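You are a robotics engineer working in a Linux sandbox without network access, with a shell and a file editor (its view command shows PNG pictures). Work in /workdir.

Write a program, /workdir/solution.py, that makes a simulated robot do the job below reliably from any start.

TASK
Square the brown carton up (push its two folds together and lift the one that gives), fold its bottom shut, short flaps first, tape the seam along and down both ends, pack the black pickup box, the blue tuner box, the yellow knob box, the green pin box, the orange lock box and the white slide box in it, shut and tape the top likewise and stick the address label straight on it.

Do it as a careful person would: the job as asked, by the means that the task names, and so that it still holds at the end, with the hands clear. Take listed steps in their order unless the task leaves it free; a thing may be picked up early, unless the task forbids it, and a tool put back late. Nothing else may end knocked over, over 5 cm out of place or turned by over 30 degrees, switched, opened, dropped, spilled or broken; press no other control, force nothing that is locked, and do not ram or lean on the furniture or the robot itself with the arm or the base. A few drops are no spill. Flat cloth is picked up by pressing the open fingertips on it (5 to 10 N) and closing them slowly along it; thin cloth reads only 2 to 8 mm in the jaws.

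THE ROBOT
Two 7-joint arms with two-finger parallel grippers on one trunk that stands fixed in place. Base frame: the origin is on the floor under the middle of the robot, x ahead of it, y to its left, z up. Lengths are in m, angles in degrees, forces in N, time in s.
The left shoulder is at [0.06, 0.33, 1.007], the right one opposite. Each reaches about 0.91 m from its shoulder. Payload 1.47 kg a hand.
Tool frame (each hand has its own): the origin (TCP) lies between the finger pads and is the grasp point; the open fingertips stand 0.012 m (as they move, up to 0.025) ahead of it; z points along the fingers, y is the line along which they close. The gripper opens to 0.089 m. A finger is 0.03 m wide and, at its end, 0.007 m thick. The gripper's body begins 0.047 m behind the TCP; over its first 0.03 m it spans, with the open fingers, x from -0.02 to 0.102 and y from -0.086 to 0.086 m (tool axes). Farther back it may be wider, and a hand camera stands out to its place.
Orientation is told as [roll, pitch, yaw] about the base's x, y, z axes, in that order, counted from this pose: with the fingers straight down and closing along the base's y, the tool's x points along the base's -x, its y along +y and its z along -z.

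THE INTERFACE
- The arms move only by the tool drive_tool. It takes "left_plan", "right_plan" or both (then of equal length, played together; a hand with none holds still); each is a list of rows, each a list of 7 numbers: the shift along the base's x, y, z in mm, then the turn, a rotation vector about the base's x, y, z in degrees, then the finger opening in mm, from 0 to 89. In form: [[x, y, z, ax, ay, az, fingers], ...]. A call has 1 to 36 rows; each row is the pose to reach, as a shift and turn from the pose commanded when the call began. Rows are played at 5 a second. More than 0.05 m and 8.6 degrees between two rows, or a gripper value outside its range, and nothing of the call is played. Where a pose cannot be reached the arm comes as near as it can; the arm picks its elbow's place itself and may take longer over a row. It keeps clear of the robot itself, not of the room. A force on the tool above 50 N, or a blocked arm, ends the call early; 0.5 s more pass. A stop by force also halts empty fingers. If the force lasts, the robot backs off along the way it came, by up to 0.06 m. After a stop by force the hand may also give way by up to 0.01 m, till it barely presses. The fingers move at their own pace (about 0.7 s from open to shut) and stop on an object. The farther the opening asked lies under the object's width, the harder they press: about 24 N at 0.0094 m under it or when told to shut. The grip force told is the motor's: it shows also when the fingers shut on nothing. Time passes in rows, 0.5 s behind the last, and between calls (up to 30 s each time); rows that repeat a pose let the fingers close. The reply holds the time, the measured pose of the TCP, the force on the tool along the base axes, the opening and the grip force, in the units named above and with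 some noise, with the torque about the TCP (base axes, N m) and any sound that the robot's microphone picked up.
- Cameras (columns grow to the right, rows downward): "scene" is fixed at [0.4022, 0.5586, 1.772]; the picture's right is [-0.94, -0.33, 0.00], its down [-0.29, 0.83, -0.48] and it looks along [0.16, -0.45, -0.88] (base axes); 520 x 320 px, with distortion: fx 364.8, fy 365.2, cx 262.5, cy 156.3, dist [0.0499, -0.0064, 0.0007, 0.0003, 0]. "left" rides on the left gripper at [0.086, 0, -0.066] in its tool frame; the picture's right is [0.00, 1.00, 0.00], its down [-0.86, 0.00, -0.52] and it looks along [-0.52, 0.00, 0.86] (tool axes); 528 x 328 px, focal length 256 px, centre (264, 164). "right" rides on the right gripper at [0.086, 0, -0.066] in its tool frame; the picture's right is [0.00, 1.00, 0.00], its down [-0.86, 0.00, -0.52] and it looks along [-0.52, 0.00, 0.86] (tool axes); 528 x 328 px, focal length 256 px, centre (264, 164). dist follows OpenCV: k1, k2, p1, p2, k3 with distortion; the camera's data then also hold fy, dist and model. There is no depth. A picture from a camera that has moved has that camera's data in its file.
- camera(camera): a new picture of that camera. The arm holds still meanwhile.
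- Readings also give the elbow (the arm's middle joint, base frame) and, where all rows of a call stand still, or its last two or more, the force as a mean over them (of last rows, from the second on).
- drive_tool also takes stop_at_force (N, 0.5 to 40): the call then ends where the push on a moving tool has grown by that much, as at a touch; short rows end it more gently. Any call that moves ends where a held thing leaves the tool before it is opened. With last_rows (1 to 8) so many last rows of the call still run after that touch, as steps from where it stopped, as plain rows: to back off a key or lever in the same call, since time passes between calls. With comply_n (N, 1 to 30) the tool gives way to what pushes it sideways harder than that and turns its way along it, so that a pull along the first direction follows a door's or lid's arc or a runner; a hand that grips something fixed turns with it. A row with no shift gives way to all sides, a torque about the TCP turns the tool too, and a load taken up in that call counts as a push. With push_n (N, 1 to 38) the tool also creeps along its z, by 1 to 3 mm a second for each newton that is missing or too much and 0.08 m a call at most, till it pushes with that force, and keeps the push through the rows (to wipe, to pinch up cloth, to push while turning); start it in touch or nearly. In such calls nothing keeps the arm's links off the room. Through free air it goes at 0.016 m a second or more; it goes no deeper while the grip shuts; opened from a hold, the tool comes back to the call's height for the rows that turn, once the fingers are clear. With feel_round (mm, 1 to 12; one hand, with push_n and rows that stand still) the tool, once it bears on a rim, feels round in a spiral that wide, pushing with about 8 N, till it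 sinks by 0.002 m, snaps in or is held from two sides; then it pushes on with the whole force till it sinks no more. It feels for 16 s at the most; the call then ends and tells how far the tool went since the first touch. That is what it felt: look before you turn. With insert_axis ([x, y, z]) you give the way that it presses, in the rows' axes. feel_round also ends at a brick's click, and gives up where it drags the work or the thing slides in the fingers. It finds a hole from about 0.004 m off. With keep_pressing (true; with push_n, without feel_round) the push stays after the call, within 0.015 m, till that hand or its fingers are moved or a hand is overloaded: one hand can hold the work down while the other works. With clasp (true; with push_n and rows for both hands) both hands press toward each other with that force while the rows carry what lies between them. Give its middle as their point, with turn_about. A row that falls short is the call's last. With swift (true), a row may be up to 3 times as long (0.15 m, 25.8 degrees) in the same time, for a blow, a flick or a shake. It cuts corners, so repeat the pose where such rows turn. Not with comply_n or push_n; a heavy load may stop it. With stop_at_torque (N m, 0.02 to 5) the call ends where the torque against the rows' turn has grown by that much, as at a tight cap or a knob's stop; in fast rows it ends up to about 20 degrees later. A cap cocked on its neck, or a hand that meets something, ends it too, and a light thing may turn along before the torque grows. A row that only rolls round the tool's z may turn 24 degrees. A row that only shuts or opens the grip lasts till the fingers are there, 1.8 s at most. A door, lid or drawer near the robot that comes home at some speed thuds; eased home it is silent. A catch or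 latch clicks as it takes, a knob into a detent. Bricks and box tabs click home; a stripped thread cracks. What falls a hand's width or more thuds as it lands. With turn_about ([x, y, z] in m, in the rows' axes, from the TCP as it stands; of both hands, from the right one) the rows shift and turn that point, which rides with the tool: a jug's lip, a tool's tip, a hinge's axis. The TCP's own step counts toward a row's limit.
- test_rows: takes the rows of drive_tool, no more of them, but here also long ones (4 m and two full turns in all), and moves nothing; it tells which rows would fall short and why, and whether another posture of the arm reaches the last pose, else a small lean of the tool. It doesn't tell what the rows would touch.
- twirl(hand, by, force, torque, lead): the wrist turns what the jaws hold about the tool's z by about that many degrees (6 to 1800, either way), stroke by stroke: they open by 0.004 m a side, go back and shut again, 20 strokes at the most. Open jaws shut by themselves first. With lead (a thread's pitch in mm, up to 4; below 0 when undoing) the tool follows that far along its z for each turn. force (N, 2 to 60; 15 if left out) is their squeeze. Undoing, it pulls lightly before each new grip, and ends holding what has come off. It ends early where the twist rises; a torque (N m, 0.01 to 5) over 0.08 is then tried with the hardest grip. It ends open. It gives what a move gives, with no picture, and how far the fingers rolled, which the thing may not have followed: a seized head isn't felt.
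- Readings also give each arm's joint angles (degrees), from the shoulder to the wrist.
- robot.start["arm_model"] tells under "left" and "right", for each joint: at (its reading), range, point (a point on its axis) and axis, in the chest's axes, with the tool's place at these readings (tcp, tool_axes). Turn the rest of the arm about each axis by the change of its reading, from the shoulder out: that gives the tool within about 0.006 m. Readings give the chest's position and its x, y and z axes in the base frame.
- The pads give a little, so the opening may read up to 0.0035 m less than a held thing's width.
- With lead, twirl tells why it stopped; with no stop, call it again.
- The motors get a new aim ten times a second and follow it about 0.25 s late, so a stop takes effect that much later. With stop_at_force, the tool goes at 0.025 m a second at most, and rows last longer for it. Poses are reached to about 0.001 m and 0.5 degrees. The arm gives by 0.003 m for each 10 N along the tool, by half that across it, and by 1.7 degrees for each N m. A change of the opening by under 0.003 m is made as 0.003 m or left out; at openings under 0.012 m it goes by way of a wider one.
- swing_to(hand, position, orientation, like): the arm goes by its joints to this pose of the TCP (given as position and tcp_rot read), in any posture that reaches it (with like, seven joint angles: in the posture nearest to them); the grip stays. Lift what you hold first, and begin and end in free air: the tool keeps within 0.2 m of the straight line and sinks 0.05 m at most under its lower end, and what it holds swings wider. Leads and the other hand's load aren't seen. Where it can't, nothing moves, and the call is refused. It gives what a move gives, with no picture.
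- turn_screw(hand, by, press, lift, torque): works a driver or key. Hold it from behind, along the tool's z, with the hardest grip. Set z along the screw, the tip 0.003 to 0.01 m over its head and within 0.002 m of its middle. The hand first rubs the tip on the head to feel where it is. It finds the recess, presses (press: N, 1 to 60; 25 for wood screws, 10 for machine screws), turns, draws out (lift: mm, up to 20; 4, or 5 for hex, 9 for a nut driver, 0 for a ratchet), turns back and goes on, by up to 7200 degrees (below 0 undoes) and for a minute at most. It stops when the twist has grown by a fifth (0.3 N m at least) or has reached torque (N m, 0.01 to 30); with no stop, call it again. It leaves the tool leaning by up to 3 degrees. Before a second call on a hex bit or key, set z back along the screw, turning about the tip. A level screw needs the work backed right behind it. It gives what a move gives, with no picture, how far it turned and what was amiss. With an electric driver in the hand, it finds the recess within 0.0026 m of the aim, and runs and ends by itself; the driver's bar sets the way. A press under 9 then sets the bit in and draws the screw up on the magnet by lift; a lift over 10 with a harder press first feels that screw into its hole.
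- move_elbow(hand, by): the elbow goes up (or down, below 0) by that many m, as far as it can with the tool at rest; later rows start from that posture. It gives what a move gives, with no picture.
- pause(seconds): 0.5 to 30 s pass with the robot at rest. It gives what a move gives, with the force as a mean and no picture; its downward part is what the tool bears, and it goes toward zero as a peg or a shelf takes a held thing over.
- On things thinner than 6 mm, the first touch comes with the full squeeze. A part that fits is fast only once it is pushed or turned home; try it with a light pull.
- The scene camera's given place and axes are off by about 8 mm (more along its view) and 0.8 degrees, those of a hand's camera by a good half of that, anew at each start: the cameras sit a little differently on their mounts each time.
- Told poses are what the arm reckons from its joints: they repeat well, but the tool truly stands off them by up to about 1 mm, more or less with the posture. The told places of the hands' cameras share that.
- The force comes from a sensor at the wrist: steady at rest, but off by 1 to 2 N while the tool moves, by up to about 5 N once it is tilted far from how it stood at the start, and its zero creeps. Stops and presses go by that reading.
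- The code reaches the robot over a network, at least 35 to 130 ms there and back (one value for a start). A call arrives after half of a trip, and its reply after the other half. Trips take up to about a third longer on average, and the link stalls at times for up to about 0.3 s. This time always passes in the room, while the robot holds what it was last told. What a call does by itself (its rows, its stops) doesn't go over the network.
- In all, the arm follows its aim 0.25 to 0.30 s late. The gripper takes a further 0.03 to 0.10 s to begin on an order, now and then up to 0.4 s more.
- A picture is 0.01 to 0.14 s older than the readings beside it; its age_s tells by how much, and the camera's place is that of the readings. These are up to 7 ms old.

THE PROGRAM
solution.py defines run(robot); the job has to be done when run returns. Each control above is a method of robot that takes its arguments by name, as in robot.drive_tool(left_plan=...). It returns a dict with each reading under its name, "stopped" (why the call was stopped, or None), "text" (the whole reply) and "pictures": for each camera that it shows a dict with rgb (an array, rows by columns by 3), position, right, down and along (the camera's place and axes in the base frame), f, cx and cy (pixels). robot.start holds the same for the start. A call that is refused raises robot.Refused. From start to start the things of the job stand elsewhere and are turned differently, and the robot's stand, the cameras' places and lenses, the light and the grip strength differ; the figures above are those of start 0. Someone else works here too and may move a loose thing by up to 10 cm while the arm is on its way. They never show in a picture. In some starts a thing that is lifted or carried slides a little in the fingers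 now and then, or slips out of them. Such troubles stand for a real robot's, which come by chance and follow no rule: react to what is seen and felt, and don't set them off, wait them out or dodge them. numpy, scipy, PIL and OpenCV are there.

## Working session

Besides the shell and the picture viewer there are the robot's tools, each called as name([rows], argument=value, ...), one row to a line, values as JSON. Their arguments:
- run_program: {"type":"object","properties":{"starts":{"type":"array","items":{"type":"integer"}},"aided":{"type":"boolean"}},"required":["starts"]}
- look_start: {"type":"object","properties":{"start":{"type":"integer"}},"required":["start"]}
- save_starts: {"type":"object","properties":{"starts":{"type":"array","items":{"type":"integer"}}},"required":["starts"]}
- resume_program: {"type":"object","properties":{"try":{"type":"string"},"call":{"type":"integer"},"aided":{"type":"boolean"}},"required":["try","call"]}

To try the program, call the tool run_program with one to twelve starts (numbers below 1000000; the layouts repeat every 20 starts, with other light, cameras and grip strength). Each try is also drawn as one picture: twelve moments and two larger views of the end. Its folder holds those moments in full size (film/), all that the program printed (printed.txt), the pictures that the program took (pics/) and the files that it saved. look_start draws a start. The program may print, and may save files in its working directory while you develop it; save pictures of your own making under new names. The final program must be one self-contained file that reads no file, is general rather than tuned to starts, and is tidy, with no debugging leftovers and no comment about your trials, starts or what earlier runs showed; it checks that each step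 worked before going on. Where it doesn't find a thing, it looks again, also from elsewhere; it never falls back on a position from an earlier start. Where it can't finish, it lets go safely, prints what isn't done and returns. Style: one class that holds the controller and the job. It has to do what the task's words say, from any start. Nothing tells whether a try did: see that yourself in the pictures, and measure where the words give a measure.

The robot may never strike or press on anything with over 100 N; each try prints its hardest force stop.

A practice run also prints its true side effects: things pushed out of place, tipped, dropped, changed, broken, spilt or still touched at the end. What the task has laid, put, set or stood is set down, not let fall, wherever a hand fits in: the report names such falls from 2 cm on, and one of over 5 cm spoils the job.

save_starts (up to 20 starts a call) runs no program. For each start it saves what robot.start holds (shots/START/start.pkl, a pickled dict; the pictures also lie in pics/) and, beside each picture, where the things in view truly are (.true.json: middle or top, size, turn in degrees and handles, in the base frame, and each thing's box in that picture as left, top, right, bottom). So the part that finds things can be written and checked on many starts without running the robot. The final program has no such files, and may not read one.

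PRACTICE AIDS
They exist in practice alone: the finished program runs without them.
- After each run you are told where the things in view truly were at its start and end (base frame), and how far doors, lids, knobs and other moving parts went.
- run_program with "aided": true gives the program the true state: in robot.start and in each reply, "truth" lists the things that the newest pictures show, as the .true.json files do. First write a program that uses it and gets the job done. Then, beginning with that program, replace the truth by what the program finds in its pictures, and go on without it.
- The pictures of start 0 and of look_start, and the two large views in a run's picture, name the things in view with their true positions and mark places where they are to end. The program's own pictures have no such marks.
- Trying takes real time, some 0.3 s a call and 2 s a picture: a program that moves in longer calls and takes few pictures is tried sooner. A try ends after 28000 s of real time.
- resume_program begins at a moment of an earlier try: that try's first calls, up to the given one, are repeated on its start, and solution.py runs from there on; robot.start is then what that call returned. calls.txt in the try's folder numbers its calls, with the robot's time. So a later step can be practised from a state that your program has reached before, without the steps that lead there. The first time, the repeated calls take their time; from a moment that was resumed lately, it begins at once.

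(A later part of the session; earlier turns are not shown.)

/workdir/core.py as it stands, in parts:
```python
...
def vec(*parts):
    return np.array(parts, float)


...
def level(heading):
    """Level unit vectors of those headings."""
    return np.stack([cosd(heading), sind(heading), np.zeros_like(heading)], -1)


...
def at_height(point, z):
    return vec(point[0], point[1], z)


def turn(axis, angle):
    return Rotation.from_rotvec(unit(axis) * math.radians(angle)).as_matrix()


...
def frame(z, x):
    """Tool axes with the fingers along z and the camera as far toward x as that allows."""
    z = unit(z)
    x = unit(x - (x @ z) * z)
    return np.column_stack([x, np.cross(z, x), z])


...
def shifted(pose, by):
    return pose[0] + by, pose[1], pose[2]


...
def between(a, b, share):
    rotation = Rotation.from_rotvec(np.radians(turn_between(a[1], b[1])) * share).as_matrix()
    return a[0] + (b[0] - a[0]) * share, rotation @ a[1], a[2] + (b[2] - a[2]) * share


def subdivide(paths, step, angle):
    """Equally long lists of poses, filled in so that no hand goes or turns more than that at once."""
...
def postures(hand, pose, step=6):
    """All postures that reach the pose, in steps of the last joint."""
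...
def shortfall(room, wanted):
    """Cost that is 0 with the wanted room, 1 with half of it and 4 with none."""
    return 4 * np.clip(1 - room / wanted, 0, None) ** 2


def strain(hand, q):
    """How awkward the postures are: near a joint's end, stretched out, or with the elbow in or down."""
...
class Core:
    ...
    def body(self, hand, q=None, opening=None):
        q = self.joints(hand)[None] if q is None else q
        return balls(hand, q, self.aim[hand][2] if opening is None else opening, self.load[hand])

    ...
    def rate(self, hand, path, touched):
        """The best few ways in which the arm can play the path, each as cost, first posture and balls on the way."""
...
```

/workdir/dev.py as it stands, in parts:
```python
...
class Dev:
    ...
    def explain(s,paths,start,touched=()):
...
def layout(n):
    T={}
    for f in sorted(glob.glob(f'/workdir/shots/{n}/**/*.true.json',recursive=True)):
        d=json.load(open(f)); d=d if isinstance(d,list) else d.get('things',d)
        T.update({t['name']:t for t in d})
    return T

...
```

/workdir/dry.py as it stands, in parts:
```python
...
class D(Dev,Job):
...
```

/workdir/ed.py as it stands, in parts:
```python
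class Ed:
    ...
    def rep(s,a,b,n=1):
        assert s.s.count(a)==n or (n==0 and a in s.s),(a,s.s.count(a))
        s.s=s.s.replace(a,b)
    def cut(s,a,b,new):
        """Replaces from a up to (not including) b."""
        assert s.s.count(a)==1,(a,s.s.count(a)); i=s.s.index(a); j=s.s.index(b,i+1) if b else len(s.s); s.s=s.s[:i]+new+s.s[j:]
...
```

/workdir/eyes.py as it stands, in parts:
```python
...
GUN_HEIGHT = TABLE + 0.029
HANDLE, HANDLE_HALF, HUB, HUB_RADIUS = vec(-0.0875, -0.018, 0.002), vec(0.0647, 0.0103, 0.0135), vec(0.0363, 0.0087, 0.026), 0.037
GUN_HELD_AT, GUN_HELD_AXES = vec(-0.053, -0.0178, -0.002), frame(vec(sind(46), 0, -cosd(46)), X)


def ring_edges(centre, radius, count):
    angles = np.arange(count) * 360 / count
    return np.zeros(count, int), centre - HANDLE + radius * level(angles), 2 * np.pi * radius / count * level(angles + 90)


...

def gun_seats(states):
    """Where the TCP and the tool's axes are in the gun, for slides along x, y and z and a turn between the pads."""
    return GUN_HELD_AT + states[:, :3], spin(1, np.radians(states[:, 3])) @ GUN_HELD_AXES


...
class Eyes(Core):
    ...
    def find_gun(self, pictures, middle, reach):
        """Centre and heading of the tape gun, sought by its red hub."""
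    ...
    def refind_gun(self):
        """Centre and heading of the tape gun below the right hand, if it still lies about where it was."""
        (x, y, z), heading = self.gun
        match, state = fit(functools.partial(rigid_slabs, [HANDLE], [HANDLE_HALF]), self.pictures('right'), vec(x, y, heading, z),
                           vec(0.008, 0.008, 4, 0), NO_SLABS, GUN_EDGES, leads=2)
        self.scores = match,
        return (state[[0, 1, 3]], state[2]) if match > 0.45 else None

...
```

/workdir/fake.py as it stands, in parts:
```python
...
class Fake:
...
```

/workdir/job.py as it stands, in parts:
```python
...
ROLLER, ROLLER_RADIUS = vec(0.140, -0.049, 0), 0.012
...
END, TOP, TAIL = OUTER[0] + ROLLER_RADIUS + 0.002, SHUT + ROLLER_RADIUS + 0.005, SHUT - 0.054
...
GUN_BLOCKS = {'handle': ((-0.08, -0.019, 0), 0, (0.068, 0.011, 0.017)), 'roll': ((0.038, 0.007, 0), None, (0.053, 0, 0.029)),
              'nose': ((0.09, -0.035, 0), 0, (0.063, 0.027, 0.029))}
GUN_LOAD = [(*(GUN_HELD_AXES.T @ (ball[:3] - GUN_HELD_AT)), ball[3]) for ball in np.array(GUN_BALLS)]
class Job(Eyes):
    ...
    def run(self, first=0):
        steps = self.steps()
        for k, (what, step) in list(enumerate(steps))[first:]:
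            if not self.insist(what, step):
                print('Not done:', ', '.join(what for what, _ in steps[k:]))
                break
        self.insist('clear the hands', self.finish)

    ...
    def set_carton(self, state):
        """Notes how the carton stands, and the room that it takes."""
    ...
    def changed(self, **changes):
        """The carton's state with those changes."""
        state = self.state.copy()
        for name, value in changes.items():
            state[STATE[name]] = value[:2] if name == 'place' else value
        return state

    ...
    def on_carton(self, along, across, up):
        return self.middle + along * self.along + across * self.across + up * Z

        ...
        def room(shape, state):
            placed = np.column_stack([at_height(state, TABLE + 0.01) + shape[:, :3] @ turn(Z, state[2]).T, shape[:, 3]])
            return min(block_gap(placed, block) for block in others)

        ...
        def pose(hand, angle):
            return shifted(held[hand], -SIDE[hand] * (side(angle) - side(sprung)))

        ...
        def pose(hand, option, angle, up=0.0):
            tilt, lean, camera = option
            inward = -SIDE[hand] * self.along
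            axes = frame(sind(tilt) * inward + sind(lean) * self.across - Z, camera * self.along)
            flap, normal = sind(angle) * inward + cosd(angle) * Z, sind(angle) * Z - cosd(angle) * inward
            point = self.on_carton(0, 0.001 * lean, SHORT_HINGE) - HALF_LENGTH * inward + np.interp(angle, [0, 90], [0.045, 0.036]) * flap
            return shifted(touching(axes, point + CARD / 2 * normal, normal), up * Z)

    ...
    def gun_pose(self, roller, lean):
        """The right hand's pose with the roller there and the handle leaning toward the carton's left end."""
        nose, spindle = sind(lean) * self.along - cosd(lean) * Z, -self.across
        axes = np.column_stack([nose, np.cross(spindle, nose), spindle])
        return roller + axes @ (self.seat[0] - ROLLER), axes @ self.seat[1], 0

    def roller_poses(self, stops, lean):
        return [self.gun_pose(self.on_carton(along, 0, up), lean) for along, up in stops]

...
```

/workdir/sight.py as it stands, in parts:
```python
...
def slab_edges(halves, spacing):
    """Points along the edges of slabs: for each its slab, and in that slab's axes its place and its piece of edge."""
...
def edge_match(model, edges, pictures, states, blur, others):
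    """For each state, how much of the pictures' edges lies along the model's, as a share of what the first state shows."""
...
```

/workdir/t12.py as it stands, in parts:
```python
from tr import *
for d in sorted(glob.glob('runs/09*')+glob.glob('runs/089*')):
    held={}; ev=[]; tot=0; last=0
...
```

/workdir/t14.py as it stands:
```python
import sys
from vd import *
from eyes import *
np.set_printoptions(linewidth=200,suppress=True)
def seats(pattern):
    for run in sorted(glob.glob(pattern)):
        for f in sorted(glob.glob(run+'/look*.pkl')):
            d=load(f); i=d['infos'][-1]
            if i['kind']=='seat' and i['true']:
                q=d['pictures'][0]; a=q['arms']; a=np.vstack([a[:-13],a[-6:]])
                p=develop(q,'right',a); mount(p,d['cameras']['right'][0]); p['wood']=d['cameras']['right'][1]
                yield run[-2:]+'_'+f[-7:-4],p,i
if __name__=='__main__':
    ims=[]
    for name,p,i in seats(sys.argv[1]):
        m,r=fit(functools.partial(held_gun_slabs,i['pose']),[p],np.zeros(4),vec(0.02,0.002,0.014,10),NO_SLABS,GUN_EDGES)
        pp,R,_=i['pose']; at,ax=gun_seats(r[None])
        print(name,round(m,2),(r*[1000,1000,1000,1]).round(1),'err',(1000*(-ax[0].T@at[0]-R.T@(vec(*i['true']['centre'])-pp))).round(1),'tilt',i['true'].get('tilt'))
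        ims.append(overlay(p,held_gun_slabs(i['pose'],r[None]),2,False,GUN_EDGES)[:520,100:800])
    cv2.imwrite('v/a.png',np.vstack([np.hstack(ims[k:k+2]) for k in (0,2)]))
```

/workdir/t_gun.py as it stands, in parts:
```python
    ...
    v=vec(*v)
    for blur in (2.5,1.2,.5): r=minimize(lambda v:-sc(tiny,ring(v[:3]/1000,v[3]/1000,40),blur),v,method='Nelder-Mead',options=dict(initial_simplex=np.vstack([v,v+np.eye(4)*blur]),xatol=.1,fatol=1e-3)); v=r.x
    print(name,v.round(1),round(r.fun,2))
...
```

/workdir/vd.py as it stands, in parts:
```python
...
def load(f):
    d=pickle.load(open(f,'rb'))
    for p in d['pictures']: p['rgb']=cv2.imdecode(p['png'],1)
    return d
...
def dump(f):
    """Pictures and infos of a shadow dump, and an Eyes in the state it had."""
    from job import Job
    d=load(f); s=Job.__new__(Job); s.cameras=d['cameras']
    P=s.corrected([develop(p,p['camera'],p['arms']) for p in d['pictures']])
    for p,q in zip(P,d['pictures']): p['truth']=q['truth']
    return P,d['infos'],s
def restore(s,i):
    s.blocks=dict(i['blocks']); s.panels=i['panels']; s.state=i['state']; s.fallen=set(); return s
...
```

```bash
cd /workdir; cat dry.py; cat fake.py; cat dev.py | head -70; cat ed.py
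```

```text
"""Offline dry run of the whole job on all layouts: python dry.py [verbose layouts]"""
import sys,time,io,contextlib,inspect,traceback; sys.path.insert(0,'/workdir')
from job import *
from dev import Dev,layout,BOXNAMES
from fake import Fake
from multiprocessing import Pool
import pickle,os; G=pickle.load(open('/workdir/guns.pkl','rb')); UNTIL=os.environ.get('UNTIL')
class D(Dev,Job):
    quiet=True; loud=6; fast=True
    def travel(s,goals):
        if not s.fast: return Job.travel(s,goals)
        for h,q in goals.items(): s.swing(h,q)
        return True
    def hold(s,h,o,*a): s.grip(h,o); s.busy[h]=-1
    def press(s,*a): return 0
    def prise(s,move): move([(2,0)]); return .001
    def pictures(s,*c): return []
    def survey_pictures(s): return []
    def calibrate(s,P): return P
    def look(s,*a,**k): s.travel({h:s.home(h) for h in HANDS if h not in s.busy}); return []
    def find_label(s,P,*a): return vec(*s.T['address label']['centre']),0,LABEL_HALF
    def find_gun(s,P,*a):
        g=G.get(s.n,(-120,-460,3)); return at_height(s.label+vec(g[0],g[1],0)/1000,.879),g[2]
    def refind_gun(s): return s.gun
    def find_box(s,n,P,*a):
        t=s.T[BOXNAMES[n]]; return s.blocks.get(n) or (vec(*t['centre']),t['yaw'],vec(*t['size'])/2)
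    def box_is_at(s,*a): return True
    def carton_is_there(s): return True
    def find_gun_seat(s): return np.zeros(4)
    def take_label(s,h,p): s.go(h,p); return 0
    def watch_boxes(s,P): pass
    def find_carton(s,P,guesses,reach):
        if 'carton' in s.blocks: return s.state
        t=s.T['brown carton']; return vec(*(vec(*t['centre'])+.07*level(t['yaw']))[:2],t['yaw'],2,0,0,0,0,1,0)
    def insist(s,what,step):
        if what==UNTIL: raise RuntimeError('')
        step(); return True
    def choose(s,*a,**k):
        r=Dev.choose(s,*a,**k); s.last=r[0]; return r
    def enter(s,*a,**k):
        try: return Job.enter(s,*a,**k)
        finally: s.costs.append(([f.function for f in inspect.stack(0)[1:3] if f.function!='approach'][0],s.last))
def one(n):
    out=io.StringIO()
    with contextlib.redirect_stdout(out):
        s=D(Fake()); s.costs=[]; s.T=layout(n); s.n=n
        try: s.run()
        except RuntimeError as e: print('   FAIL'*bool(str(e)),e)
    return n,s.costs,'\n'.join(l for l in out.getvalue().split('\n') if ' roll ' not in l[:12])
if __name__=='__main__':
    verbose=[int(v) for v in sys.argv[1:]]
    with Pool() as p: R=p.map(one,verbose or range(20),1)
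    for n,c,o in R: print(f'{n:2}',' '.join(f"{k.replace('fold_','').replace('bend_','')[:3]}{i}={v:.0f}" for i,(k,v) in enumerate(c) if v>4.5),*[w for w in ('lacks','!!','FAIL') if w in o])
    for n,c,o in R*bool(verbose): print(n,o)
"""Kinematic stand-in for the robot (offline dry runs)."""
from core import *
class Refused(Exception): pass
class Fake:
    Refused=Refused
    def __init__(s,q=None):
        s.q={'left':vec(50.6,-26.7,-15.4,104.8,-7,101,-144.7),'right':vec(49.6,-17.3,-11.8,113.2,-3.5,83.7,-141.2)}
        if q: s.q={h:vec(*q[h]) for h in q}
        s.g={h:88.7 for h in HANDS}; s.calls=0; s.start=s.out(); s.log=[]
    def out(s):
        r={'stopped':None,'text':'','clock':0}; s.calls+=1
        for h in HANDS:
            _,_,p,R=chain(h,s.q[h][None])
            r.update({h+'_position':p[0].tolist(),h+'_tcp_rot':Rotation.from_matrix(R[0]@DOWN).as_euler('xyz',degrees=True).tolist(),h+'_grip_width':s.g[h]/1000,h+'_ft_force':[0,0,0],h+'_torque':[0,0,0],h+'_grip_force':0,h+'_joint angles':s.q[h].tolist()})
        return r
    def pause(s,seconds): return s.out()
    def swing_to(s,hand,position,orientation,like): s.q[hand]=vec(*like); return s.out()
    def drive_tool(s,**k):
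        for h in HANDS:
            if h+'_plan' not in k: continue
            _,_,p,R=chain(h,s.q[h][None]); rows=np.array(k[h+'_plan'])
            run,short=follow(h,s.q[h][None],[(p[0],R[0],0)]+[(p[0]+r[:3]/1000,Rotation.from_rotvec(np.radians(r[3:6])).as_matrix()@R[0],r[6]) for r in rows])
            if short[0]>0.002 or joint_room(run[:,0]).min()<2: print(f'   !! {h} short {1000*short[0]:.0f} mm, joint room {joint_room(run[:,0]).min():.0f}',[(f.function,f.lineno) for f in __import__('inspect').stack(0)[3:6]],run[-1,0].round())
            s.q[h]=run[-1,0]; s.g[h]=rows[-1,6]
        return s.out()
from core import *
class Dev:
    def shot(s,*cams):
        T={}
        for c in cams or ('scene',):
            r=s.robot.camera(camera=c); T.update({t['name']:t for t in r.get('truth',[])})
        s.truth=T; return T
    def tell(s,tag='',*cams):
        T=s.shot(*cams); c=T.get('brown carton',{}); short=lambda n:''.join(w[0] for w in n.split()[2:])
        print(f"<{tag}> carton {c.get('centre')} yaw {c.get('yaw')} tilt {c.get('tilt')} |",' '.join(f"{short(n)}={t['now']:.0f}" for n,t in T.items() if 'now' in t)); return T
    def brief(s,tag='',hands=HANDS):
        r=s.reply
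        print(f"[{tag}] t={r['clock']}",*[f"{h[0]}: p={r[h+'_position']} F={r[h+'_ft_force']} w={r[h+'_grip_width']}" for h in hands],*[l for l in r['text'].split('\n') if not l.startswith(('left_','right_','chest','clock')) and 'allow a turn' not in l])
    def explain(s,paths,start,touched=()):
        out=[]
        for h,p in paths.items():
            poses=[p[0]]+[between(a,b,k) for a,b in zip(p,p[1:]) for k in (.5,1)]
            run,short=follow(h,start[h][None],poses); run=run[:,0]
            shapes=np.array([s.body(h,r[None],p[2])[0] for r,p in zip(run,poses)])
            gaps={n:block_gap(shapes[:2*touched.get(n,99),4:],b) for n,b in s.blocks.items() if touched.get(n,99)}; gaps['table']=(shapes[:,8:-2,2]-shapes[:,8:-2,3]).min(-1)-TABLE
            column=np.array([(*(SHOULDER[o]-Z*d),0.055) for o in HANDS for d in (0,.1,.2)]); gaps['column']=ball_gap(shapes[:,10:],column)-0.02
            n=min(gaps,key=lambda n:gaps[n].min()); st=strain(h,run); k=st.argmax()
            out.append(f"{h[0]}: strain {st[k]:.1f}@{k/2}/{len(p)} q={run[k].round().astype(int).tolist()} short {1000*short[0]:.0f} {n} {1000*gaps[n].min():.0f}@{gaps[n].argmin()/2}")
        return ' | '.join(out)
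    def gap(s):
        a,b=s.body('left')[0],s.body('right')[0]; d=np.linalg.norm(a[:,None,:3]-b[None,:,:3],axis=-1)-a[:,None,3]-b[None,:,3]
        i,j=np.unravel_index(d.argmin(),d.shape); return f"q {s.joints('left').round().tolist()} {s.joints('right').round().tolist()} gap {1000*d.min():.0f} balls {i},{j}"
    def play(s,*a,**k):
        try: return Core.play(s,*a,**k)
        except RuntimeError as e: print('   !!',e,s.gap()); raise
        finally:
            odd=[l for l in s.reply['text'].split('\n') if l and not l.startswith(('left_','right_','chest','clock','heard: rip','stops so far')) and 'allow a turn' not in l and 'as much as was asked' not in l]
            if odd: print('   text:',odd)
    loud=7; quiet=False
    def choose(s,path,options,**touched):
        import inspect
        r=Core.choose(s,path,options,**touched)
        who=[f.function for f in inspect.stack(0)[1:7] if f.function not in('enter','choose','approach')][0]
        if inspect.stack(0)[1].function!='enter' and inspect.stack(0)[2].function!='enter': return r
        if not s.quiet or r[0]>s.loud: print(f"   {who}: {r[1] and [tuple(np.round(v,3).tolist()) if np.ndim(v) else v for v in r[1].values()]} cost {r[0]:.1f} {getattr(s,'note','')}")
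        if r[0]>s.loud and r[2]: print('      ',s.explain({h:path(h,o) for h,o in r[1].items()},r[2],touched))
        return r
import json,glob
def layout(n):
    T={}
    for f in sorted(glob.glob(f'/workdir/shots/{n}/**/*.true.json',recursive=True)):
        d=json.load(open(f)); d=d if isinstance(d,list) else d.get('things',d)
        T.update({t['name']:t for t in d})
    return T

import pickle
from scipy.optimize import least_squares
from eyes import *
BOXNAMES={'black':'black pickup box','blue':'blue tuner box','yellow':'yellow knob box','green':'green pin box','orange':'orange lock box','white':'white slide box'}
class Aided:
    """Truth in place of vision; dumps pictures with truth."""
    dump=0; known={}
    def pictures(s,*cams):
        arms=np.vstack([s.body(h)[0] for h in HANDS]); out=[]
        for c in cams:
            r=s.robot.camera(camera=c); out.append(dict(r['pictures'][c],camera=c,arms=arms,truth={t['name']:t for t in r.get('truth',[])}))
        return out
    def truth_of(s,P):
        T={}
        for p in P: T.update(p['truth'])
        s.known={**s.known,**T}; return T
    def keep(s,kind,P,**info):
        if getattr(s,'lastP',None) is not P:
            s.dump+=1; s.lastP=P; s.infos=[]
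        s.infos.append(dict(kind=kind,**info))
class Ed:
    def __init__(s,f): s.f=f; s.s=open(f).read()
    def rep(s,a,b,n=1):
        assert s.s.count(a)==n or (n==0 and a in s.s),(a,s.s.count(a))
        s.s=s.s.replace(a,b)
    def cut(s,a,b,new):
        """Replaces from a up to (not including) b."""
        assert s.s.count(a)==1,(a,s.s.count(a)); i=s.s.index(a); j=s.s.index(b,i+1) if b else len(s.s); s.s=s.s[:i]+new+s.s[j:]
    def __enter__(s): return s
    def __exit__(s,t,*a):
        if t is None: open(s.f,'w').write(s.s)
```

```bash
cd /workdir; cat > t15.py <<'EOF'
from t14 import *
from job import ROLLER
from scipy.optimize import minimize
S=list(seats('runs/090*'))+list(seats('runs/089*'))
def truth(i):
    pp,R,_=i['pose']; th=np.arange(-15,15,.1); _,ax=gun_seats(np.column_stack([0*th,0*th,0*th,th]))
    tilt=np.degrees(np.arccos((R@ax.transpose(0,2,1))[:,2,2])); ok=np.ptp(tilt)>15
    k=(abs(tilt-i['true'].get('tilt',0))+.01*abs(th)).argmin() if ok else 150
    at=-ax[k]@R.T@(vec(*i['true']['centre'])-pp); return vec(*(at-GUN_HELD_AT),th[k]),ok
T=[truth(i) for _,_,i in S]
def arc(c,r,n,a0=0,a1=360):
    a=a0+(np.arange(n)+.5)*(a1-a0)/n
    return np.zeros(n,int),c-HANDLE+r*level(a),np.radians(a1-a0)*r/n*level(a+90)
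good=[k for k in range(len(S)) if T[k][1]]
def score(E,blur=1.2): return np.mean([edge_match(functools.partial(held_gun_slabs,S[k][2]['pose']),E,[S[k][1]],T[k][0][None],blur,NO_SLABS)[0] for k in good[::2]])
def roller(st):
    at,ax=gun_seats(st[None]); return ax[0].T@(ROLLER-at[0])
def test(E):
    out=[]
    for k in good:
        name,p,i=S[k]; m,r=fit(functools.partial(held_gun_slabs,i['pose']),[p],np.zeros(4),vec(0.02,0.002,0.014,10),NO_SLABS,E)
        out.append([m,*((r-T[k][0])*[1000,1000,1000,1]),*(1000*GUN_HELD_AXES@(roller(r)-roller(T[k][0])))])
    out=np.array(out); print(out.mean(0).round(2),out.std(0).round(2),abs(out).max(0).round(1),out[:,0].min().round(2))
if __name__=='__main__':
    print([ (S[k][0],(T[k][0]*[1000,1000,1000,1]).round().astype(int).tolist()) for k in good])
    for name,x0,n,a0,a1 in (('hub',(36.3,8.7,25,37),30,0,360),('rim',(36.3,8.7,25,53.8),40,0,360),('knob',(36.3,8.7,31,14),16,0,360),('low',(36.3,8.7,-24,53.8),16,130,230)):
        best=None
        for dz in (-3,0,3):
            r=minimize(lambda v:-score(arc(vec(36.3,v[0],v[1])/1000,v[2]/1000,n,a0,a1),2.5)-score(arc(vec(36.3,v[0],v[1])/1000,v[2]/1000,n,a0,a1)),np.array(x0[1:])+[0,dz,0],method='Nelder-Mead',options=dict(initial_simplex=np.array(x0[1:])+[0,dz,0]+np.vstack([0*np.eye(3)[0],1.5*np.eye(3)]),xatol=.1,fatol=1e-3))
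            if best is None or r.fun<best.fun: best=r
        print(name,best.x.round(1),round(best.fun,2))
EOF
time python t15.py
```

```text
[('34_020', [-2, 0, 1, -1]), ('34_022', [-1, 1, 3, 0]), ('34_027', [-1, 0, 2, 0]), ('34_029', [-1, 1, 2, -1]), ('34_034', [-1, 1, 2, -1]), ('34_036', [-1, 1, 2, -1]), ('34_041', [-1, 1, 2, 0]), ('34_043', [-1, 0, 2, -1]), ('34_045', [-1, 1, 2, 0]), ('34_082', [-1, 1, 2, 0]), ('34_084', [-2, 1, 3, 0]), ('40_017', [0, 1, 3, 0]), ('40_019', [-4, 1, 4, -3]), ('40_061', [0, 1, 2, -1]), ('40_063', [0, 1, 3, 0]), ('40_065', [-1, 0, 1, -1]), ('47_016', [-1, 1, 2, -1]), ('47_018', [-2, 0, 2, -1]), ('47_020', [-2, 1, 2, -1]), ('47_054', [-2, 0, 2, 0]), ('47_056', [-1, 0, 2, 0]), ('49_015', [0, 0, 3, 0]), ('49_017', [-1, 0, 3, 0]), ('49_022', [0, 0, 2, 0]), ('49_024', [-1, 1, 2, 0]), ('49_071', [0, 0, 0, 0]), ('49_076', [-10, 0, 1, -1]), ('51_015', [0, 1, 2, 0]), ('51_017', [-5, 1, 5, -4]), ('53_015', [-1, 1, 1, 1]), ('53_017', [-1, 0, 1, 0]), ('21_015', [-1, 1, 1, 1]), ('21_017', [-1, 0, 2, 1]), ('21_019', [0, 0, 1, -1]), ('26_017', [-1, 0, 2, 0]), ('28_015', [-1, 0, 2, 0]), ('28_017', [-2, 2, 2, 0]), ('31_015', [0, 1, 2, 0]), ('31_017', [0, 2, 1, 0]), ('31_020', [-1, 0, 1, 0]), ('33_015', [0, 2, 3, 0]), ('33_017', [0, 0, 3, 0])]
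hub [ 9.5 23.1 36.7] -1.57
rim [ 9.3 22.6 53.5] -1.09
knob [ 9.5 26.8 14.2] -0.91
low [  9.1 -23.   54.1] -1.07/workdir/t15.py:7: RuntimeWarning: invalid value encountered in arccos
  tilt=np.degrees(np.arccos((R@ax.transpose(0,2,1))[:,2,2])); ok=np.ptp(tilt)>15

real	0m9.306s
user	0m9.152s
sys	0m0.240s
```

```bash
cd /workdir; cat > t16.py <<'EOF'
from t15 import *
H=lambda z:vec(.0363,.0093,z)
cat=lambda *p:[np.concatenate(x) for x in zip(*p)]
handle=slab_edges([HANDLE_HALF],.008); hub=arc(H(.023),.0367,30); rim=arc(H(.023),.0537,40); knob=arc(H(.027),.0142,16); low=arc(H(-.023),.0539,16,130,230); lowall=arc(H(-.023),.0539,40)
test(cat(handle,hub,rim)); test(cat(handle,hub,rim,knob)); test(cat(handle,hub,rim,knob,low)); test(cat(hub,rim,knob,low)); test(cat(handle,hub,rim,knob,lowall))
EOF
time python t16.py 2>&1 | grep -v Warn
```

```text
  tilt=np.degrees(np.arccos((R@ax.transpose(0,2,1))[:,2,2])); ok=np.ptp(tilt)>15
[ 0.76 -0.34 -0.55  0.61  0.21  0.35  0.55  0.09] [0.05 0.97 0.69 2.15 0.72 0.97 0.69 1.89] [0.8 2.5 2.5 5.4 1.7 2.4 2.5 5.3] 0.65
[ 0.75 -0.43 -0.5   0.47  0.26  0.43  0.5   0.41] [0.06 0.99 0.71 2.14 0.63 1.   0.71 1.73] [0.8 2.1 2.4 5.4 1.7 2.1 2.4 4.7] 0.61
[ 0.75 -0.19 -0.45 -0.21 -0.14  0.18  0.45 -0.28] [0.05 0.97 0.71 1.62 0.43 0.97 0.71 1.91] [0.8 2.2 2.4 4.5 1.  2.2 2.4 4.7] 0.63
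[ 0.78 -0.17 -0.4  -0.35 -0.21  0.16  0.4  -0.37] [0.05 0.98 0.75 1.68 0.44 0.97 0.75 1.88] [0.8 2.3 2.4 5.1 1.  2.2 2.4 4.6] 0.67
[ 0.59 -0.2  -0.43 -0.16 -0.1   0.19  0.43 -0.18] [0.04 0.97 0.72 1.6  0.45 0.97 0.72 1.91] [0.6 2.1 2.4 4.2 0.9 2.1 2.4 4.6] 0.49
real	0m22.034s
user	0m20.645s
sys	0m1.379s
```

```bash
cd /workdir; mkdir -p old/c5; cp core.py sight.py eyes.py job.py shadow.py old/c5/
python - <<'EOF'
from ed import Ed
with Ed('eyes.py') as e:
    e.rep("HANDLE, HANDLE_HALF, HUB, HUB_RADIUS = vec(-0.0875, -0.018, 0.002), vec(0.0647, 0.0103, 0.0135), vec(0.0363, 0.0087, 0.026), 0.037",
          "HANDLE, HANDLE_HALF, HUB = vec(-0.0875, -0.018, 0.002), vec(0.0647, 0.0103, 0.0135), vec(0.0363, 0.0093, 0.023)")
    e.rep("vec(-0.053, -0.0178, -0.002), frame","vec(-0.054, -0.0173, 0), frame")
    e.cut("def ring_edges","def gun_seats",'''def ring_edges(centre, radius, count, span=360):
    angles = 180 + ((np.arange(count) + 0.5) / count - 0.5) * span
    return np.zeros(count, int), centre - HANDLE + radius * level(angles), math.radians(span) * radius / count * level(angles + 90)


GUN_EDGES = [np.concatenate(parts) for parts in zip(
    slab_edges([HANDLE_HALF], 0.008), ring_edges(HUB, 0.0367, 30), ring_edges(HUB + 0.004 * Z, 0.0142, 16), ring_edges(HUB, 0.0537, 40),
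    ring_edges(HUB * [1, 1, -1], 0.0539, 16, 100), ring_edges(vec(0.1407, -0.051, 0.027), 0.0115, 10))]


''')
EOF
cat > t17.py <<'EOF'
from vd import *
import eyes,sys
from eyes import *
np.set_printoptions(linewidth=200,suppress=True)
out={'gun':[],'regun':[]}
for f in sorted(glob.glob('runs/09*/look*.pkl')+glob.glob('runs/089*/look*.pkl')):
    I=[i for i in pickle.load(open(f,'rb'))['infos'] if i['kind'] in out and i['true'] and i['found']]
    if not I: continue
    P,_,s=dump(f); i=I[0]; restore(s,i)
    if i['kind']=='gun': r=s.find_gun(P,*i['args'])
    else: s.gun=i['found']; s.pictures=lambda *a:P; r=s.refind_gun()
    if r is None: print(f,s.scores); continue
    out[i['kind']].append([s.scores[0],*(1000*(r[0]-i['true'][0])[:2]),r[1]-i['true'][1],*(1000*(i['found'][0]-i['true'][0])[:2])])
for k,v in out.items(): v=np.array(v); print(k,len(v),v.mean(0).round(2),v.std(0).round(2),abs(v).max(0).round(1),v[:,0].min())
EOF
time python t17.py
```

```text
gun 30 [ 0.75  1.02  1.14 -0.28 -0.74  1.56] [0.02 1.09 0.9  0.27 0.93 1.1 ] [0.8 3.2 3.8 0.7 2.6 5. ] 0.6923594592776693
regun 19 [ 0.81  0.37  0.87 -0.18 -0.56  0.89] [0.05 0.67 0.54 0.24 0.51 0.45] [0.9 1.5 2.2 0.6 1.5 2. ] 0.6577731265650028
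real	1m25.699s
user	1m23.900s
sys	0m4.159s
```

```bash
cd /workdir; cat > t18.py <<'EOF'
import os; os.environ['UNTIL']='tape the bottom from one end'
from dry import *
def prep(n):
    with contextlib.redirect_stdout(io.StringIO()):
        s=D(Fake()); s.costs=[]; s.T=layout(n); s.n=n
        try: s.run()
        except RuntimeError: pass
    return {k:v for k,v in s.__dict__.items() if k!='robot'}
if __name__=='__main__':
    with Pool() as p: R=p.map(prep,range(20),1)
    pickle.dump(R,open('pretape.pkl','wb'))
    for n,d in enumerate(R): print(n,d['label'][:2].round(2),d['state'][:3].round(3),(d['gun'][0]-d['label'])[:2].round(3),d['gun'][1],n in G)
EOF
time python t18.py; for d in runs/090* runs/089*; do grep -a ' gun ' $d/log.txt | head -1 | sed "s/.*at/${d:13}/"; grep -a ' label ' $d/log.txt | head -1 | sed "s/.*at/   L/"; done | paste - -
```

```text
0 [0.72 0.04] [  0.522  -0.096 -63.667] [-0.125 -0.452] 11 True
1 [ 0.77 -0.06] [  0.559  -0.196 -59.5  ] [-0.111 -0.433] 0 True
2 [ 0.72 -0.01] [  0.522  -0.146 -63.667] [-0.121 -0.472] 5 True
3 [0.77 0.04] [  0.559  -0.096 -59.5  ] [-0.074 -0.454] 4 True
4 [ 0.62 -0.11] [  0.45   -0.246 -72.   ] [-0.13  -0.471] 3 True
5 [ 0.82 -0.06] [  0.595  -0.196 -57.   ] [-0.116 -0.434] 10 True
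6 [ 0.82 -0.01] [  0.595  -0.146 -57.   ] [-0.119 -0.462] 1 True
7 [ 0.62 -0.06] [  0.45   -0.196 -72.   ] [-0.079 -0.443] 4 True
8 [ 0.77 -0.01] [  0.559  -0.146 -59.5  ] [-0.117 -0.467] 0 True
9 [ 0.82 -0.06] [  0.595  -0.196 -57.   ] [-0.076 -0.421] 13 True
10 [ 0.67 -0.06] [  0.486  -0.196 -67.833] [-0.12  -0.471] -2 True
11 [ 0.77 -0.16] [  0.559  -0.296 -59.5  ] [-0.088 -0.46 ] -4 True
12 [ 0.77 -0.16] [  0.559  -0.296 -59.5  ] [-0.11  -0.477] -5 True
13 [ 0.67 -0.11] [  0.486  -0.246 -67.833] [-0.12 -0.46] 3 False
14 [ 0.62 -0.11] [  0.45   -0.246 -72.   ] [-0.12 -0.46] 3 False
15 [ 0.72 -0.11] [  0.522  -0.246 -63.667] [-0.12 -0.46] 3 False
16 [ 0.67 -0.01] [  0.486  -0.146 -67.833] [-0.12 -0.46] 3 False
17 [ 0.67 -0.11] [  0.486  -0.246 -67.833] [-0.12 -0.46] 3 False
18 [ 0.72 -0.06] [  0.522  -0.196 -63.667] [-0.12 -0.46] 3 False
19 [ 0.62 -0.01] [  0.45   -0.146 -72.   ] [-0.12 -0.46] 3 False
t34 [ 0.506 -0.576] -3	   L [ 0.618 -0.112] -0
t40 [ 0.596 -0.413] 12	   L [0.718 0.039] 0
t41 [ 0.66  -0.492] 0	   L [ 0.769 -0.059] 1
t44 [ 0.492 -0.582] 3	   L [ 0.62  -0.109] 0
t47 [ 0.541 -0.503] 4	   L [ 0.618 -0.06 ] 0
t49 [ 0.741 -0.478] 13	   L [ 0.817 -0.062] -0
t51 [ 0.682 -0.618] -4	   L [ 0.768 -0.161] 0
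t53 [ 0.56  -0.551] 21	   L [ 0.669 -0.111] 0
t21 [ 0.658 -0.492] -0	   L [ 0.768 -0.061] -0
t24 [ 0.49  -0.581] 3	   L [ 0.619 -0.112] 0
t26 [ 0.7   -0.471] 1	   L [ 0.819 -0.01 ] -1
t28 [ 0.653 -0.477] -0	   L [ 0.77  -0.011] -0
t31 [ 0.683 -0.62 ] -4	   L [ 0.768 -0.161] 0
t33 [ 0.56 -0.55] 21	   L [ 0.669 -0.111] 0
real	0m31.656s
user	1m1.460s
sys	0m0.521s
```

```bash
cd /workdir; cat > t19.py <<'EOF'
from dry import *
np.set_printoptions(linewidth=200,suppress=True)
HULL=np.vstack([(GUN_EDGES[1]+HANDLE)*[1,1,k] for k in (1,-1)])
def state(n):
    s=D(Fake()); s.__dict__.update(pickle.load(open('pretape.pkl','rb'))[n]); s.seat=(GUN_HELD_AT,GUN_HELD_AXES); s.load['right']=GUN_LOAD
    s.set_carton(s.changed(short=90,long=90))
    if n==13: s.gun=at_height(vec(.56,-.55,0),.879),21
    if n==14: s.gun=at_height(vec(.506,-.576,0),.879),-3
    for k in GUN_BLOCKS: del s.blocks[k]
    return s
def low(s,pose):
    z=pose[0][2]+((HULL-s.seat[0])@s.seat[1]@pose[1].T)[:,2].min(); return shifted(pose,(TABLE+.015-z)*Z)
def righting(s,side):
    c,h=s.gun; first=c+turn(Z,h)@s.seat[0],turn(Z,h)@s.seat[1],0
    last=s.gun_pose(s.on_carton(END+.03,0,TAIL),0); f=first[1][:,2]+last[1][:,2]
    mid=(first[0]+last[0])/2,frame(f,side*np.cross(f,Z)),0
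    return [low(s,p) for p in [first]+[between(a,b,k) for a,b in ((first,mid),(mid,last)) for k in (.25,.5,.75,1)]]
def one(n):
    s=state(n); out=[]
    for side in (1,-1):
        up=righting(s,side); right=s.roller_poses([(END+.02,TAIL),(END,TOP),(.03,TOP)],0)
        left=s.roller_poses([(.03,TOP),(-END,TOP),(-END-.02,TAIL)],60)
        back=s.roller_poses([(-END-.02,TOP+.012)],60)+s.roller_poses([(END+.03,TOP+.012)],0)+up[::-1]
        for name,p in (('up',up+right),('all',up+right+left),('back',up+right+left+back)):
            r=s.rate('right',p,dict(carton=0,flaps=0,clutter=0)); out.append(f'{name} {r[0][0]:.1f}' if r else 'none')
            if name=='back' and side==1: ex=s.explain({'right':p},{'right':r[0][1]},dict(carton=0,flaps=0,clutter=0))
    return n,out,ex
if __name__=='__main__':
    with Pool() as p:
        for r in p.map(one,range(20)): print(*r)
EOF
time python t19.py
```

```text
0 ['up 1.6', 'all 36.6', 'back 36.6', 'up 2.5', 'all 2.5', 'back 3.8'] r: strain 14.5@14.0/26 q=[111, 116, -139, 92, 70, 86, 152] short 0 table 16@0.0
1 ['up 0.9', 'all 41.2', 'back 46.9', 'up 11.3', 'all 11.3', 'back 14.7'] r: strain 27.7@14.0/26 q=[115, 130, -139, 120, 81, 84, 134] short 0 table 16@0.0
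2 ['up 1.5', 'all 3.5', 'back 36.8', 'up 4.3', 'all 4.3', 'back 6.5'] r: strain 31.9@15.5/26 q=[-6, 61, 122, 89, 65, -115, 33] short 2 table 16@0.0
3 ['up 0.8', 'all 42.3', 'back 42.3', 'up 5.5', 'all 5.5', 'back 8.1'] r: strain 17.3@14.0/26 q=[-67, -118, 44, 98, 74, 81, 146] short 0 table 16@0.0
4 ['up 0.7', 'all 25.6', 'back 37.7', 'up 3.5', 'all 5.3', 'back 6.7'] r: strain 36.9@12.0/26 q=[72, 136, -178, 135, 87, 110, 113] short 0 table 16@0.0
5 ['up 0.6', 'all 30.8', 'back 30.8', 'up 15.4', 'all 15.4', 'back 19.7'] r: strain 30.1@14.0/26 q=[110, 132, -140, 121, 88, 83, 130] short 0 table 16@0.0
6 ['up 0.6', 'all 27.4', 'back 27.4', 'up 11.5', 'all 11.5', 'back 15.1'] r: strain 26.7@14.0/26 q=[-71, -127, 39, 111, 85, 82, 136] short 0 table 16@0.0
7 ['up 1.0', 'all 7.4', 'back 11.5', 'up 1.4', 'all 3.9', 'back 6.3'] r: strain 10.6@15.0/26 q=[-87, -52, 134, 40, 146, -92, 15] short 0 table 16@25.0
8 ['up 1.2', 'all 46.1', 'back 51.7', 'up 8.2', 'all 8.2', 'back 11.3'] r: strain 22.9@14.0/26 q=[-65, -124, 43, 109, 77, 81, 140] short 0 table 16@0.0
9 ['up 0.5', 'all 29.6', 'back 31.0', 'up 15.3', 'all 15.3', 'back 19.4'] r: strain 28.7@14.0/26 q=[112, 131, -139, 121, 87, 82, 130] short 0 table 16@0.0
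10 ['up 0.7', 'all 4.2', 'back 6.1', 'up 3.4', 'all 4.7', 'back 6.9'] r: strain 5.5@15.0/26 q=[-87, -41, 148, 56, 131, -86, 23] short 0 table 16@25.0
11 ['up 0.6', 'all 43.6', 'back 43.6', 'up 22.9', 'all 22.9', 'back 26.5'] r: strain 43.0@14.0/26 q=[111, 142, -143, 138, 88, 90, 123] short 0 table 16@0.0
12 ['up 0.6', 'all 45.6', 'back 45.6', 'up 22.4', 'all 22.4', 'back 25.4'] r: strain 45.0@14.0/26 q=[108, 143, -146, 138, 89, 92, 123] short 0 table 16@0.0
13 ['up 0.5', 'all 38.8', 'back 38.8', 'up 2.2', 'all 4.2', 'back 6.3'] r: strain 38.2@14.0/26 q=[101, 138, -158, 120, 80, 101, 135] short 0 table 16@25.0
14 ['up 0.8', 'all 9.0', 'back 10.3', 'up 4.0', 'all 5.5', 'back 6.8'] r: strain 9.8@16.0/26 q=[113, -58, -44, 79, 109, -92, 15] short 0 table 16@0.0
15 ['up 0.6', 'all 33.4', 'back 39.7', 'up 6.6', 'all 6.6', 'back 14.6'] r: strain 39.1@14.0/26 q=[105, 139, -153, 125, 83, 96, 132] short 0 table 16@0.0
16 ['up 1.0', 'all 21.2', 'back 28.9', 'up 2.7', 'all 2.8', 'back 3.4'] r: strain 22.5@14.0/26 q=[-71, -123, 33, 98, 72, 95, 149] short 0 table 16@0.0
17 ['up 0.5', 'all 33.1', 'back 33.9', 'up 2.9', 'all 4.5', 'back 6.5'] r: strain 33.1@15.0/26 q=[34, 41, 69, 82, 80, -117, 43] short 0 table 16@0.0
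18 ['up 0.7', 'all 28.1', 'back 32.5', 'up 2.8', 'all 6.4', 'back 9.3'] r: strain 26.3@14.0/26 q=[-62, -67, 86, 78, 189, -60, -2] short 2 table 16@0.0
19 ['up 1.5', 'all 25.9', 'back 25.9', 'up 2.1', 'all 2.1', 'back 2.6'] r: strain 25.2@12.0/26 q=[97, 127, -157, 119, 76, 96, 127] short 0 table 16@0.0
real	0m6.231s
user	0m11.129s
sys	0m0.279s
```

```bash
cd /workdir; cat > t20.py <<'EOF'
from t19 import *
def dp(s,hand,poses,touched,jump=14):
    best=None; hist=[]
    for pose in poses:
        q=postures(hand,pose,3)
        if not len(q): return 999,None
        c=strain(hand,q)+2*shortfall(s.room(s.body(hand,q,0)[None],touched)[0],.012)
        if best is None: best,back=c**2,None
        else:
            d=abs(q[:,None]-prev[None]).max(2); m=best[None]+np.where(d>jump*2,1e9,(d/jump)**2); back=m.argmin(1); best=m.min(1)+c**2
        hist.append((q,c,back)); prev=q
    k=best.argmin(); way=[]
    if best[k]>1e8: return 999,None
    for q,c,back in hist[::-1]: way.append((c[k],*q[k])); k=back[k] if back is not None else k
    way=np.array(way[::-1]); return way[:,0].max(),way
def one(n):
    s=state(n); out=[]
    for side in (1,-1):
      for lean in (60,50):
        up=righting(s,side); right=s.roller_poses([(END+.02,TAIL),(END,TOP),(.03,TOP)],0)
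        mid=[s.roller_poses([(.03,TOP)],l)[0] for l in np.r_[[0]*6,np.linspace(0,lean,20),[lean]*6]]
        left=s.roller_poses([(.03,TOP),(-END,TOP),(-END-.02,TAIL)],lean)
        p=subdivide({'r':up+right},.03,8)['r']+mid+subdivide({'r':left},.03,8)['r']
        c,way=dp(s,'right',p,dict(carton=0,flaps=0,clutter=0)); out.append(f'{c:.1f}@{way[:,0].argmax()}/{len(p)}' if way is not None else 'none')
        if side==1 and lean==60: ex=way[[0,-44,-10,-1],1:].round().astype(int).tolist() if way is not None else ''
    return n,out,ex
if __name__=='__main__':
    with Pool() as p:
        for r in p.map(one,range(20)): print(*r)
EOF
time python t20.py
```

```text
0 ['105.3@68/75', '88.1@74/75', '1.8@29/75', '1.8@29/75'] [[81, 19, -97, 141, 102, 33, -102], [124, 33, -132, 109, 53, 60, 135], [112, 112, -133, 115, 72, 71, 129], [115, 113, -133, 92, 65, 82, 153]]
1 ['195.2@74/75', '65.0@74/75', 'none', 'none'] [[101, -25, -129, 132, -53, -9, 24], [42, -14, -39, 104, 16, 49, 144], [-32, -53, 59, 138, -5, 18, 165], [-33, -75, 76, 126, 19, 37, 168]]
2 ['2.8@71/75', '2.2@71/75', '2.8@79/83', '2.3@0/83'] [[-99, 39, 91, 131, 99, -19, -129], [-50, 28, 91, 66, 147, -68, 3], [93, 17, -33, 96, 115, -67, 36], [101, 55, -54, 57, 153, -73, 21]]
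3 ['126.8@74/75', '86.6@74/75', '4.0@37/83', '4.0@37/83'] [[121, -22, -135, 134, -19, -12, 0], [127, 17, -127, 102, 41, 53, 138], [109, 112, -132, 116, 80, 69, 123], [121, 109, -124, 99, 62, 70, 150]]
4 ['2.1@71/75', '1.8@0/75', '2.1@71/75', '1.8@71/75'] [[61, -79, -74, 133, 97, -49, -156], [85, -35, -52, 89, 144, -68, 9], [-31, -16, 88, 115, 122, -67, 39], [-63, -47, 117, 83, 150, -71, 30]]
5 ['111.7@74/75', '35.1@74/75', 'none', 'none'] [[-79, 36, 59, 124, -14, 0, -24], [-39, -2, 35, 94, 32, 55, 132], [-39, -51, 63, 136, 3, 12, 156], [-35, -69, 77, 128, 15, 30, 168]]
6 ['171.5@74/75', '87.9@74/75', 'none', 'none'] [[-71, 31, 48, 121, -74, -3, 45], [-71, -6, 70, 94, 35, 53, 135], [-42, -50, 68, 129, -3, 17, 165], [-41, -73, 80, 117, 19, 36, 168]]
7 ['4.4@71/75', '3.5@71/75', '2.2@23/75', '2.2@23/75'] [[65, -45, -78, 139, 100, -22, -135], [86, -31, -50, 90, 145, -66, 15], [-54, -21, 111, 103, 126, -70, 36], [-74, -55, 121, 62, 156, -79, 24]]
8 ['163.9@74/75', '128.3@74/75', '6.7@34/83', '6.7@34/83'] [[103, -21, -130, 136, -44, -12, 18], [116, 20, -126, 102, 49, 59, 129], [114, 108, -127, 124, 79, 62, 117], [126, 112, -122, 110, 65, 68, 144]]
9 ['111.7@74/75', '35.1@74/75', 'none', 'none'] [[-71, 41, 56, 115, -16, 4, -24], [-39, -2, 35, 94, 32, 55, 132], [-39, -51, 63, 136, 3, 12, 156], [-35, -69, 77, 128, 15, 30, 168]]
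10 ['2.2@71/75', '1.8@71/75', '2.3@0/83', '2.3@0/83'] [[-115, 36, 99, 139, 93, -16, -120], [-77, 29, 113, 80, 147, -66, 6], [-62, -13, 121, 106, 117, -68, 39], [-71, -50, 123, 71, 149, -72, 27]]
11 ['30.0@74/75', '4.6@74/75', 'none', 'none'] [[90, -45, -120, 115, -58, 6, 15], [70, -28, -67, 100, -3, 53, 147], [-29, -54, 48, 150, 4, 9, 147], [-22, -70, 69, 145, 10, 27, 168]]
12 ['30.0@74/75', '4.6@74/75', 'none', 'none'] [[85, -44, -119, 118, -56, 6, 12], [70, -28, -67, 100, -3, 53, 147], [-29, -54, 48, 150, 4, 9, 147], [-22, -70, 69, 145, 10, 27, 168]]
13 ['262.1@74/75', '183.4@74/75', '1.3@71/75', '1.1@71/75'] [[58, -65, -96, 133, -51, 26, -24], [-2, -28, -7, 119, 23, 52, 141], [-23, -63, 53, 144, -5, 30, 168], [-40, -107, 64, 123, 49, 64, 150]]
14 ['2.1@71/75', '1.8@71/75', '2.1@79/83', '1.8@79/83'] [[57, -50, -79, 137, 105, -25, -144], [85, -35, -52, 89, 144, -68, 9], [-31, -16, 88, 115, 122, -67, 39], [-63, -47, 117, 83, 150, -71, 30]]
15 ['2.1@29/75', '2.1@29/75', '2.1@37/83', '2.1@37/83'] [[82, -68, -84, 117, 96, -42, -150], [120, -34, -86, 62, 149, -72, -9], [-27, -15, 77, 117, 116, -55, 36], [-65, -32, 129, 98, 129, -65, 42]]
16 ['188.6@68/75', '7.3@71/75', '1.8@34/83', '1.8@34/83'] [[59, -20, -100, 150, -70, -14, 30], [-10, -29, 12, 120, 26, 49, 150], [-34, -67, 66, 128, 6, 40, 168], [-54, -108, 56, 100, 53, 77, 156]]
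17 ['1.3@71/75', '1.1@71/75', '1.3@79/83', '1.1@79/83'] [[70, -62, -83, 125, 103, -36, -153], [100, -33, -68, 77, 147, -68, 0], [-27, -13, 82, 117, 117, -63, 39], [-66, -37, 128, 91, 136, -69, 39]]
18 ['1.2@71/75', '1.1@71/75', '1.6@0/83', '1.6@0/83'] [[81, -46, -90, 125, 102, -24, -138], [123, -31, -86, 65, 149, -69, -3], [113, 10, -55, 108, 112, -64, 39], [106, 40, -44, 81, 134, -69, 36]]
19 ['182.1@66/75', '160.4@67/75', '1.6@5/75', '1.6@5/75'] [[40, -38, -88, 155, -92, 0, 39], [-20, -40, 18, 126, 32, 53, 150], [-33, -73, 65, 126, 10, 48, 168], [-58, -109, 52, 94, 53, 85, 159]]
real	0m12.646s
user	0m23.412s
sys	0m0.087s
```

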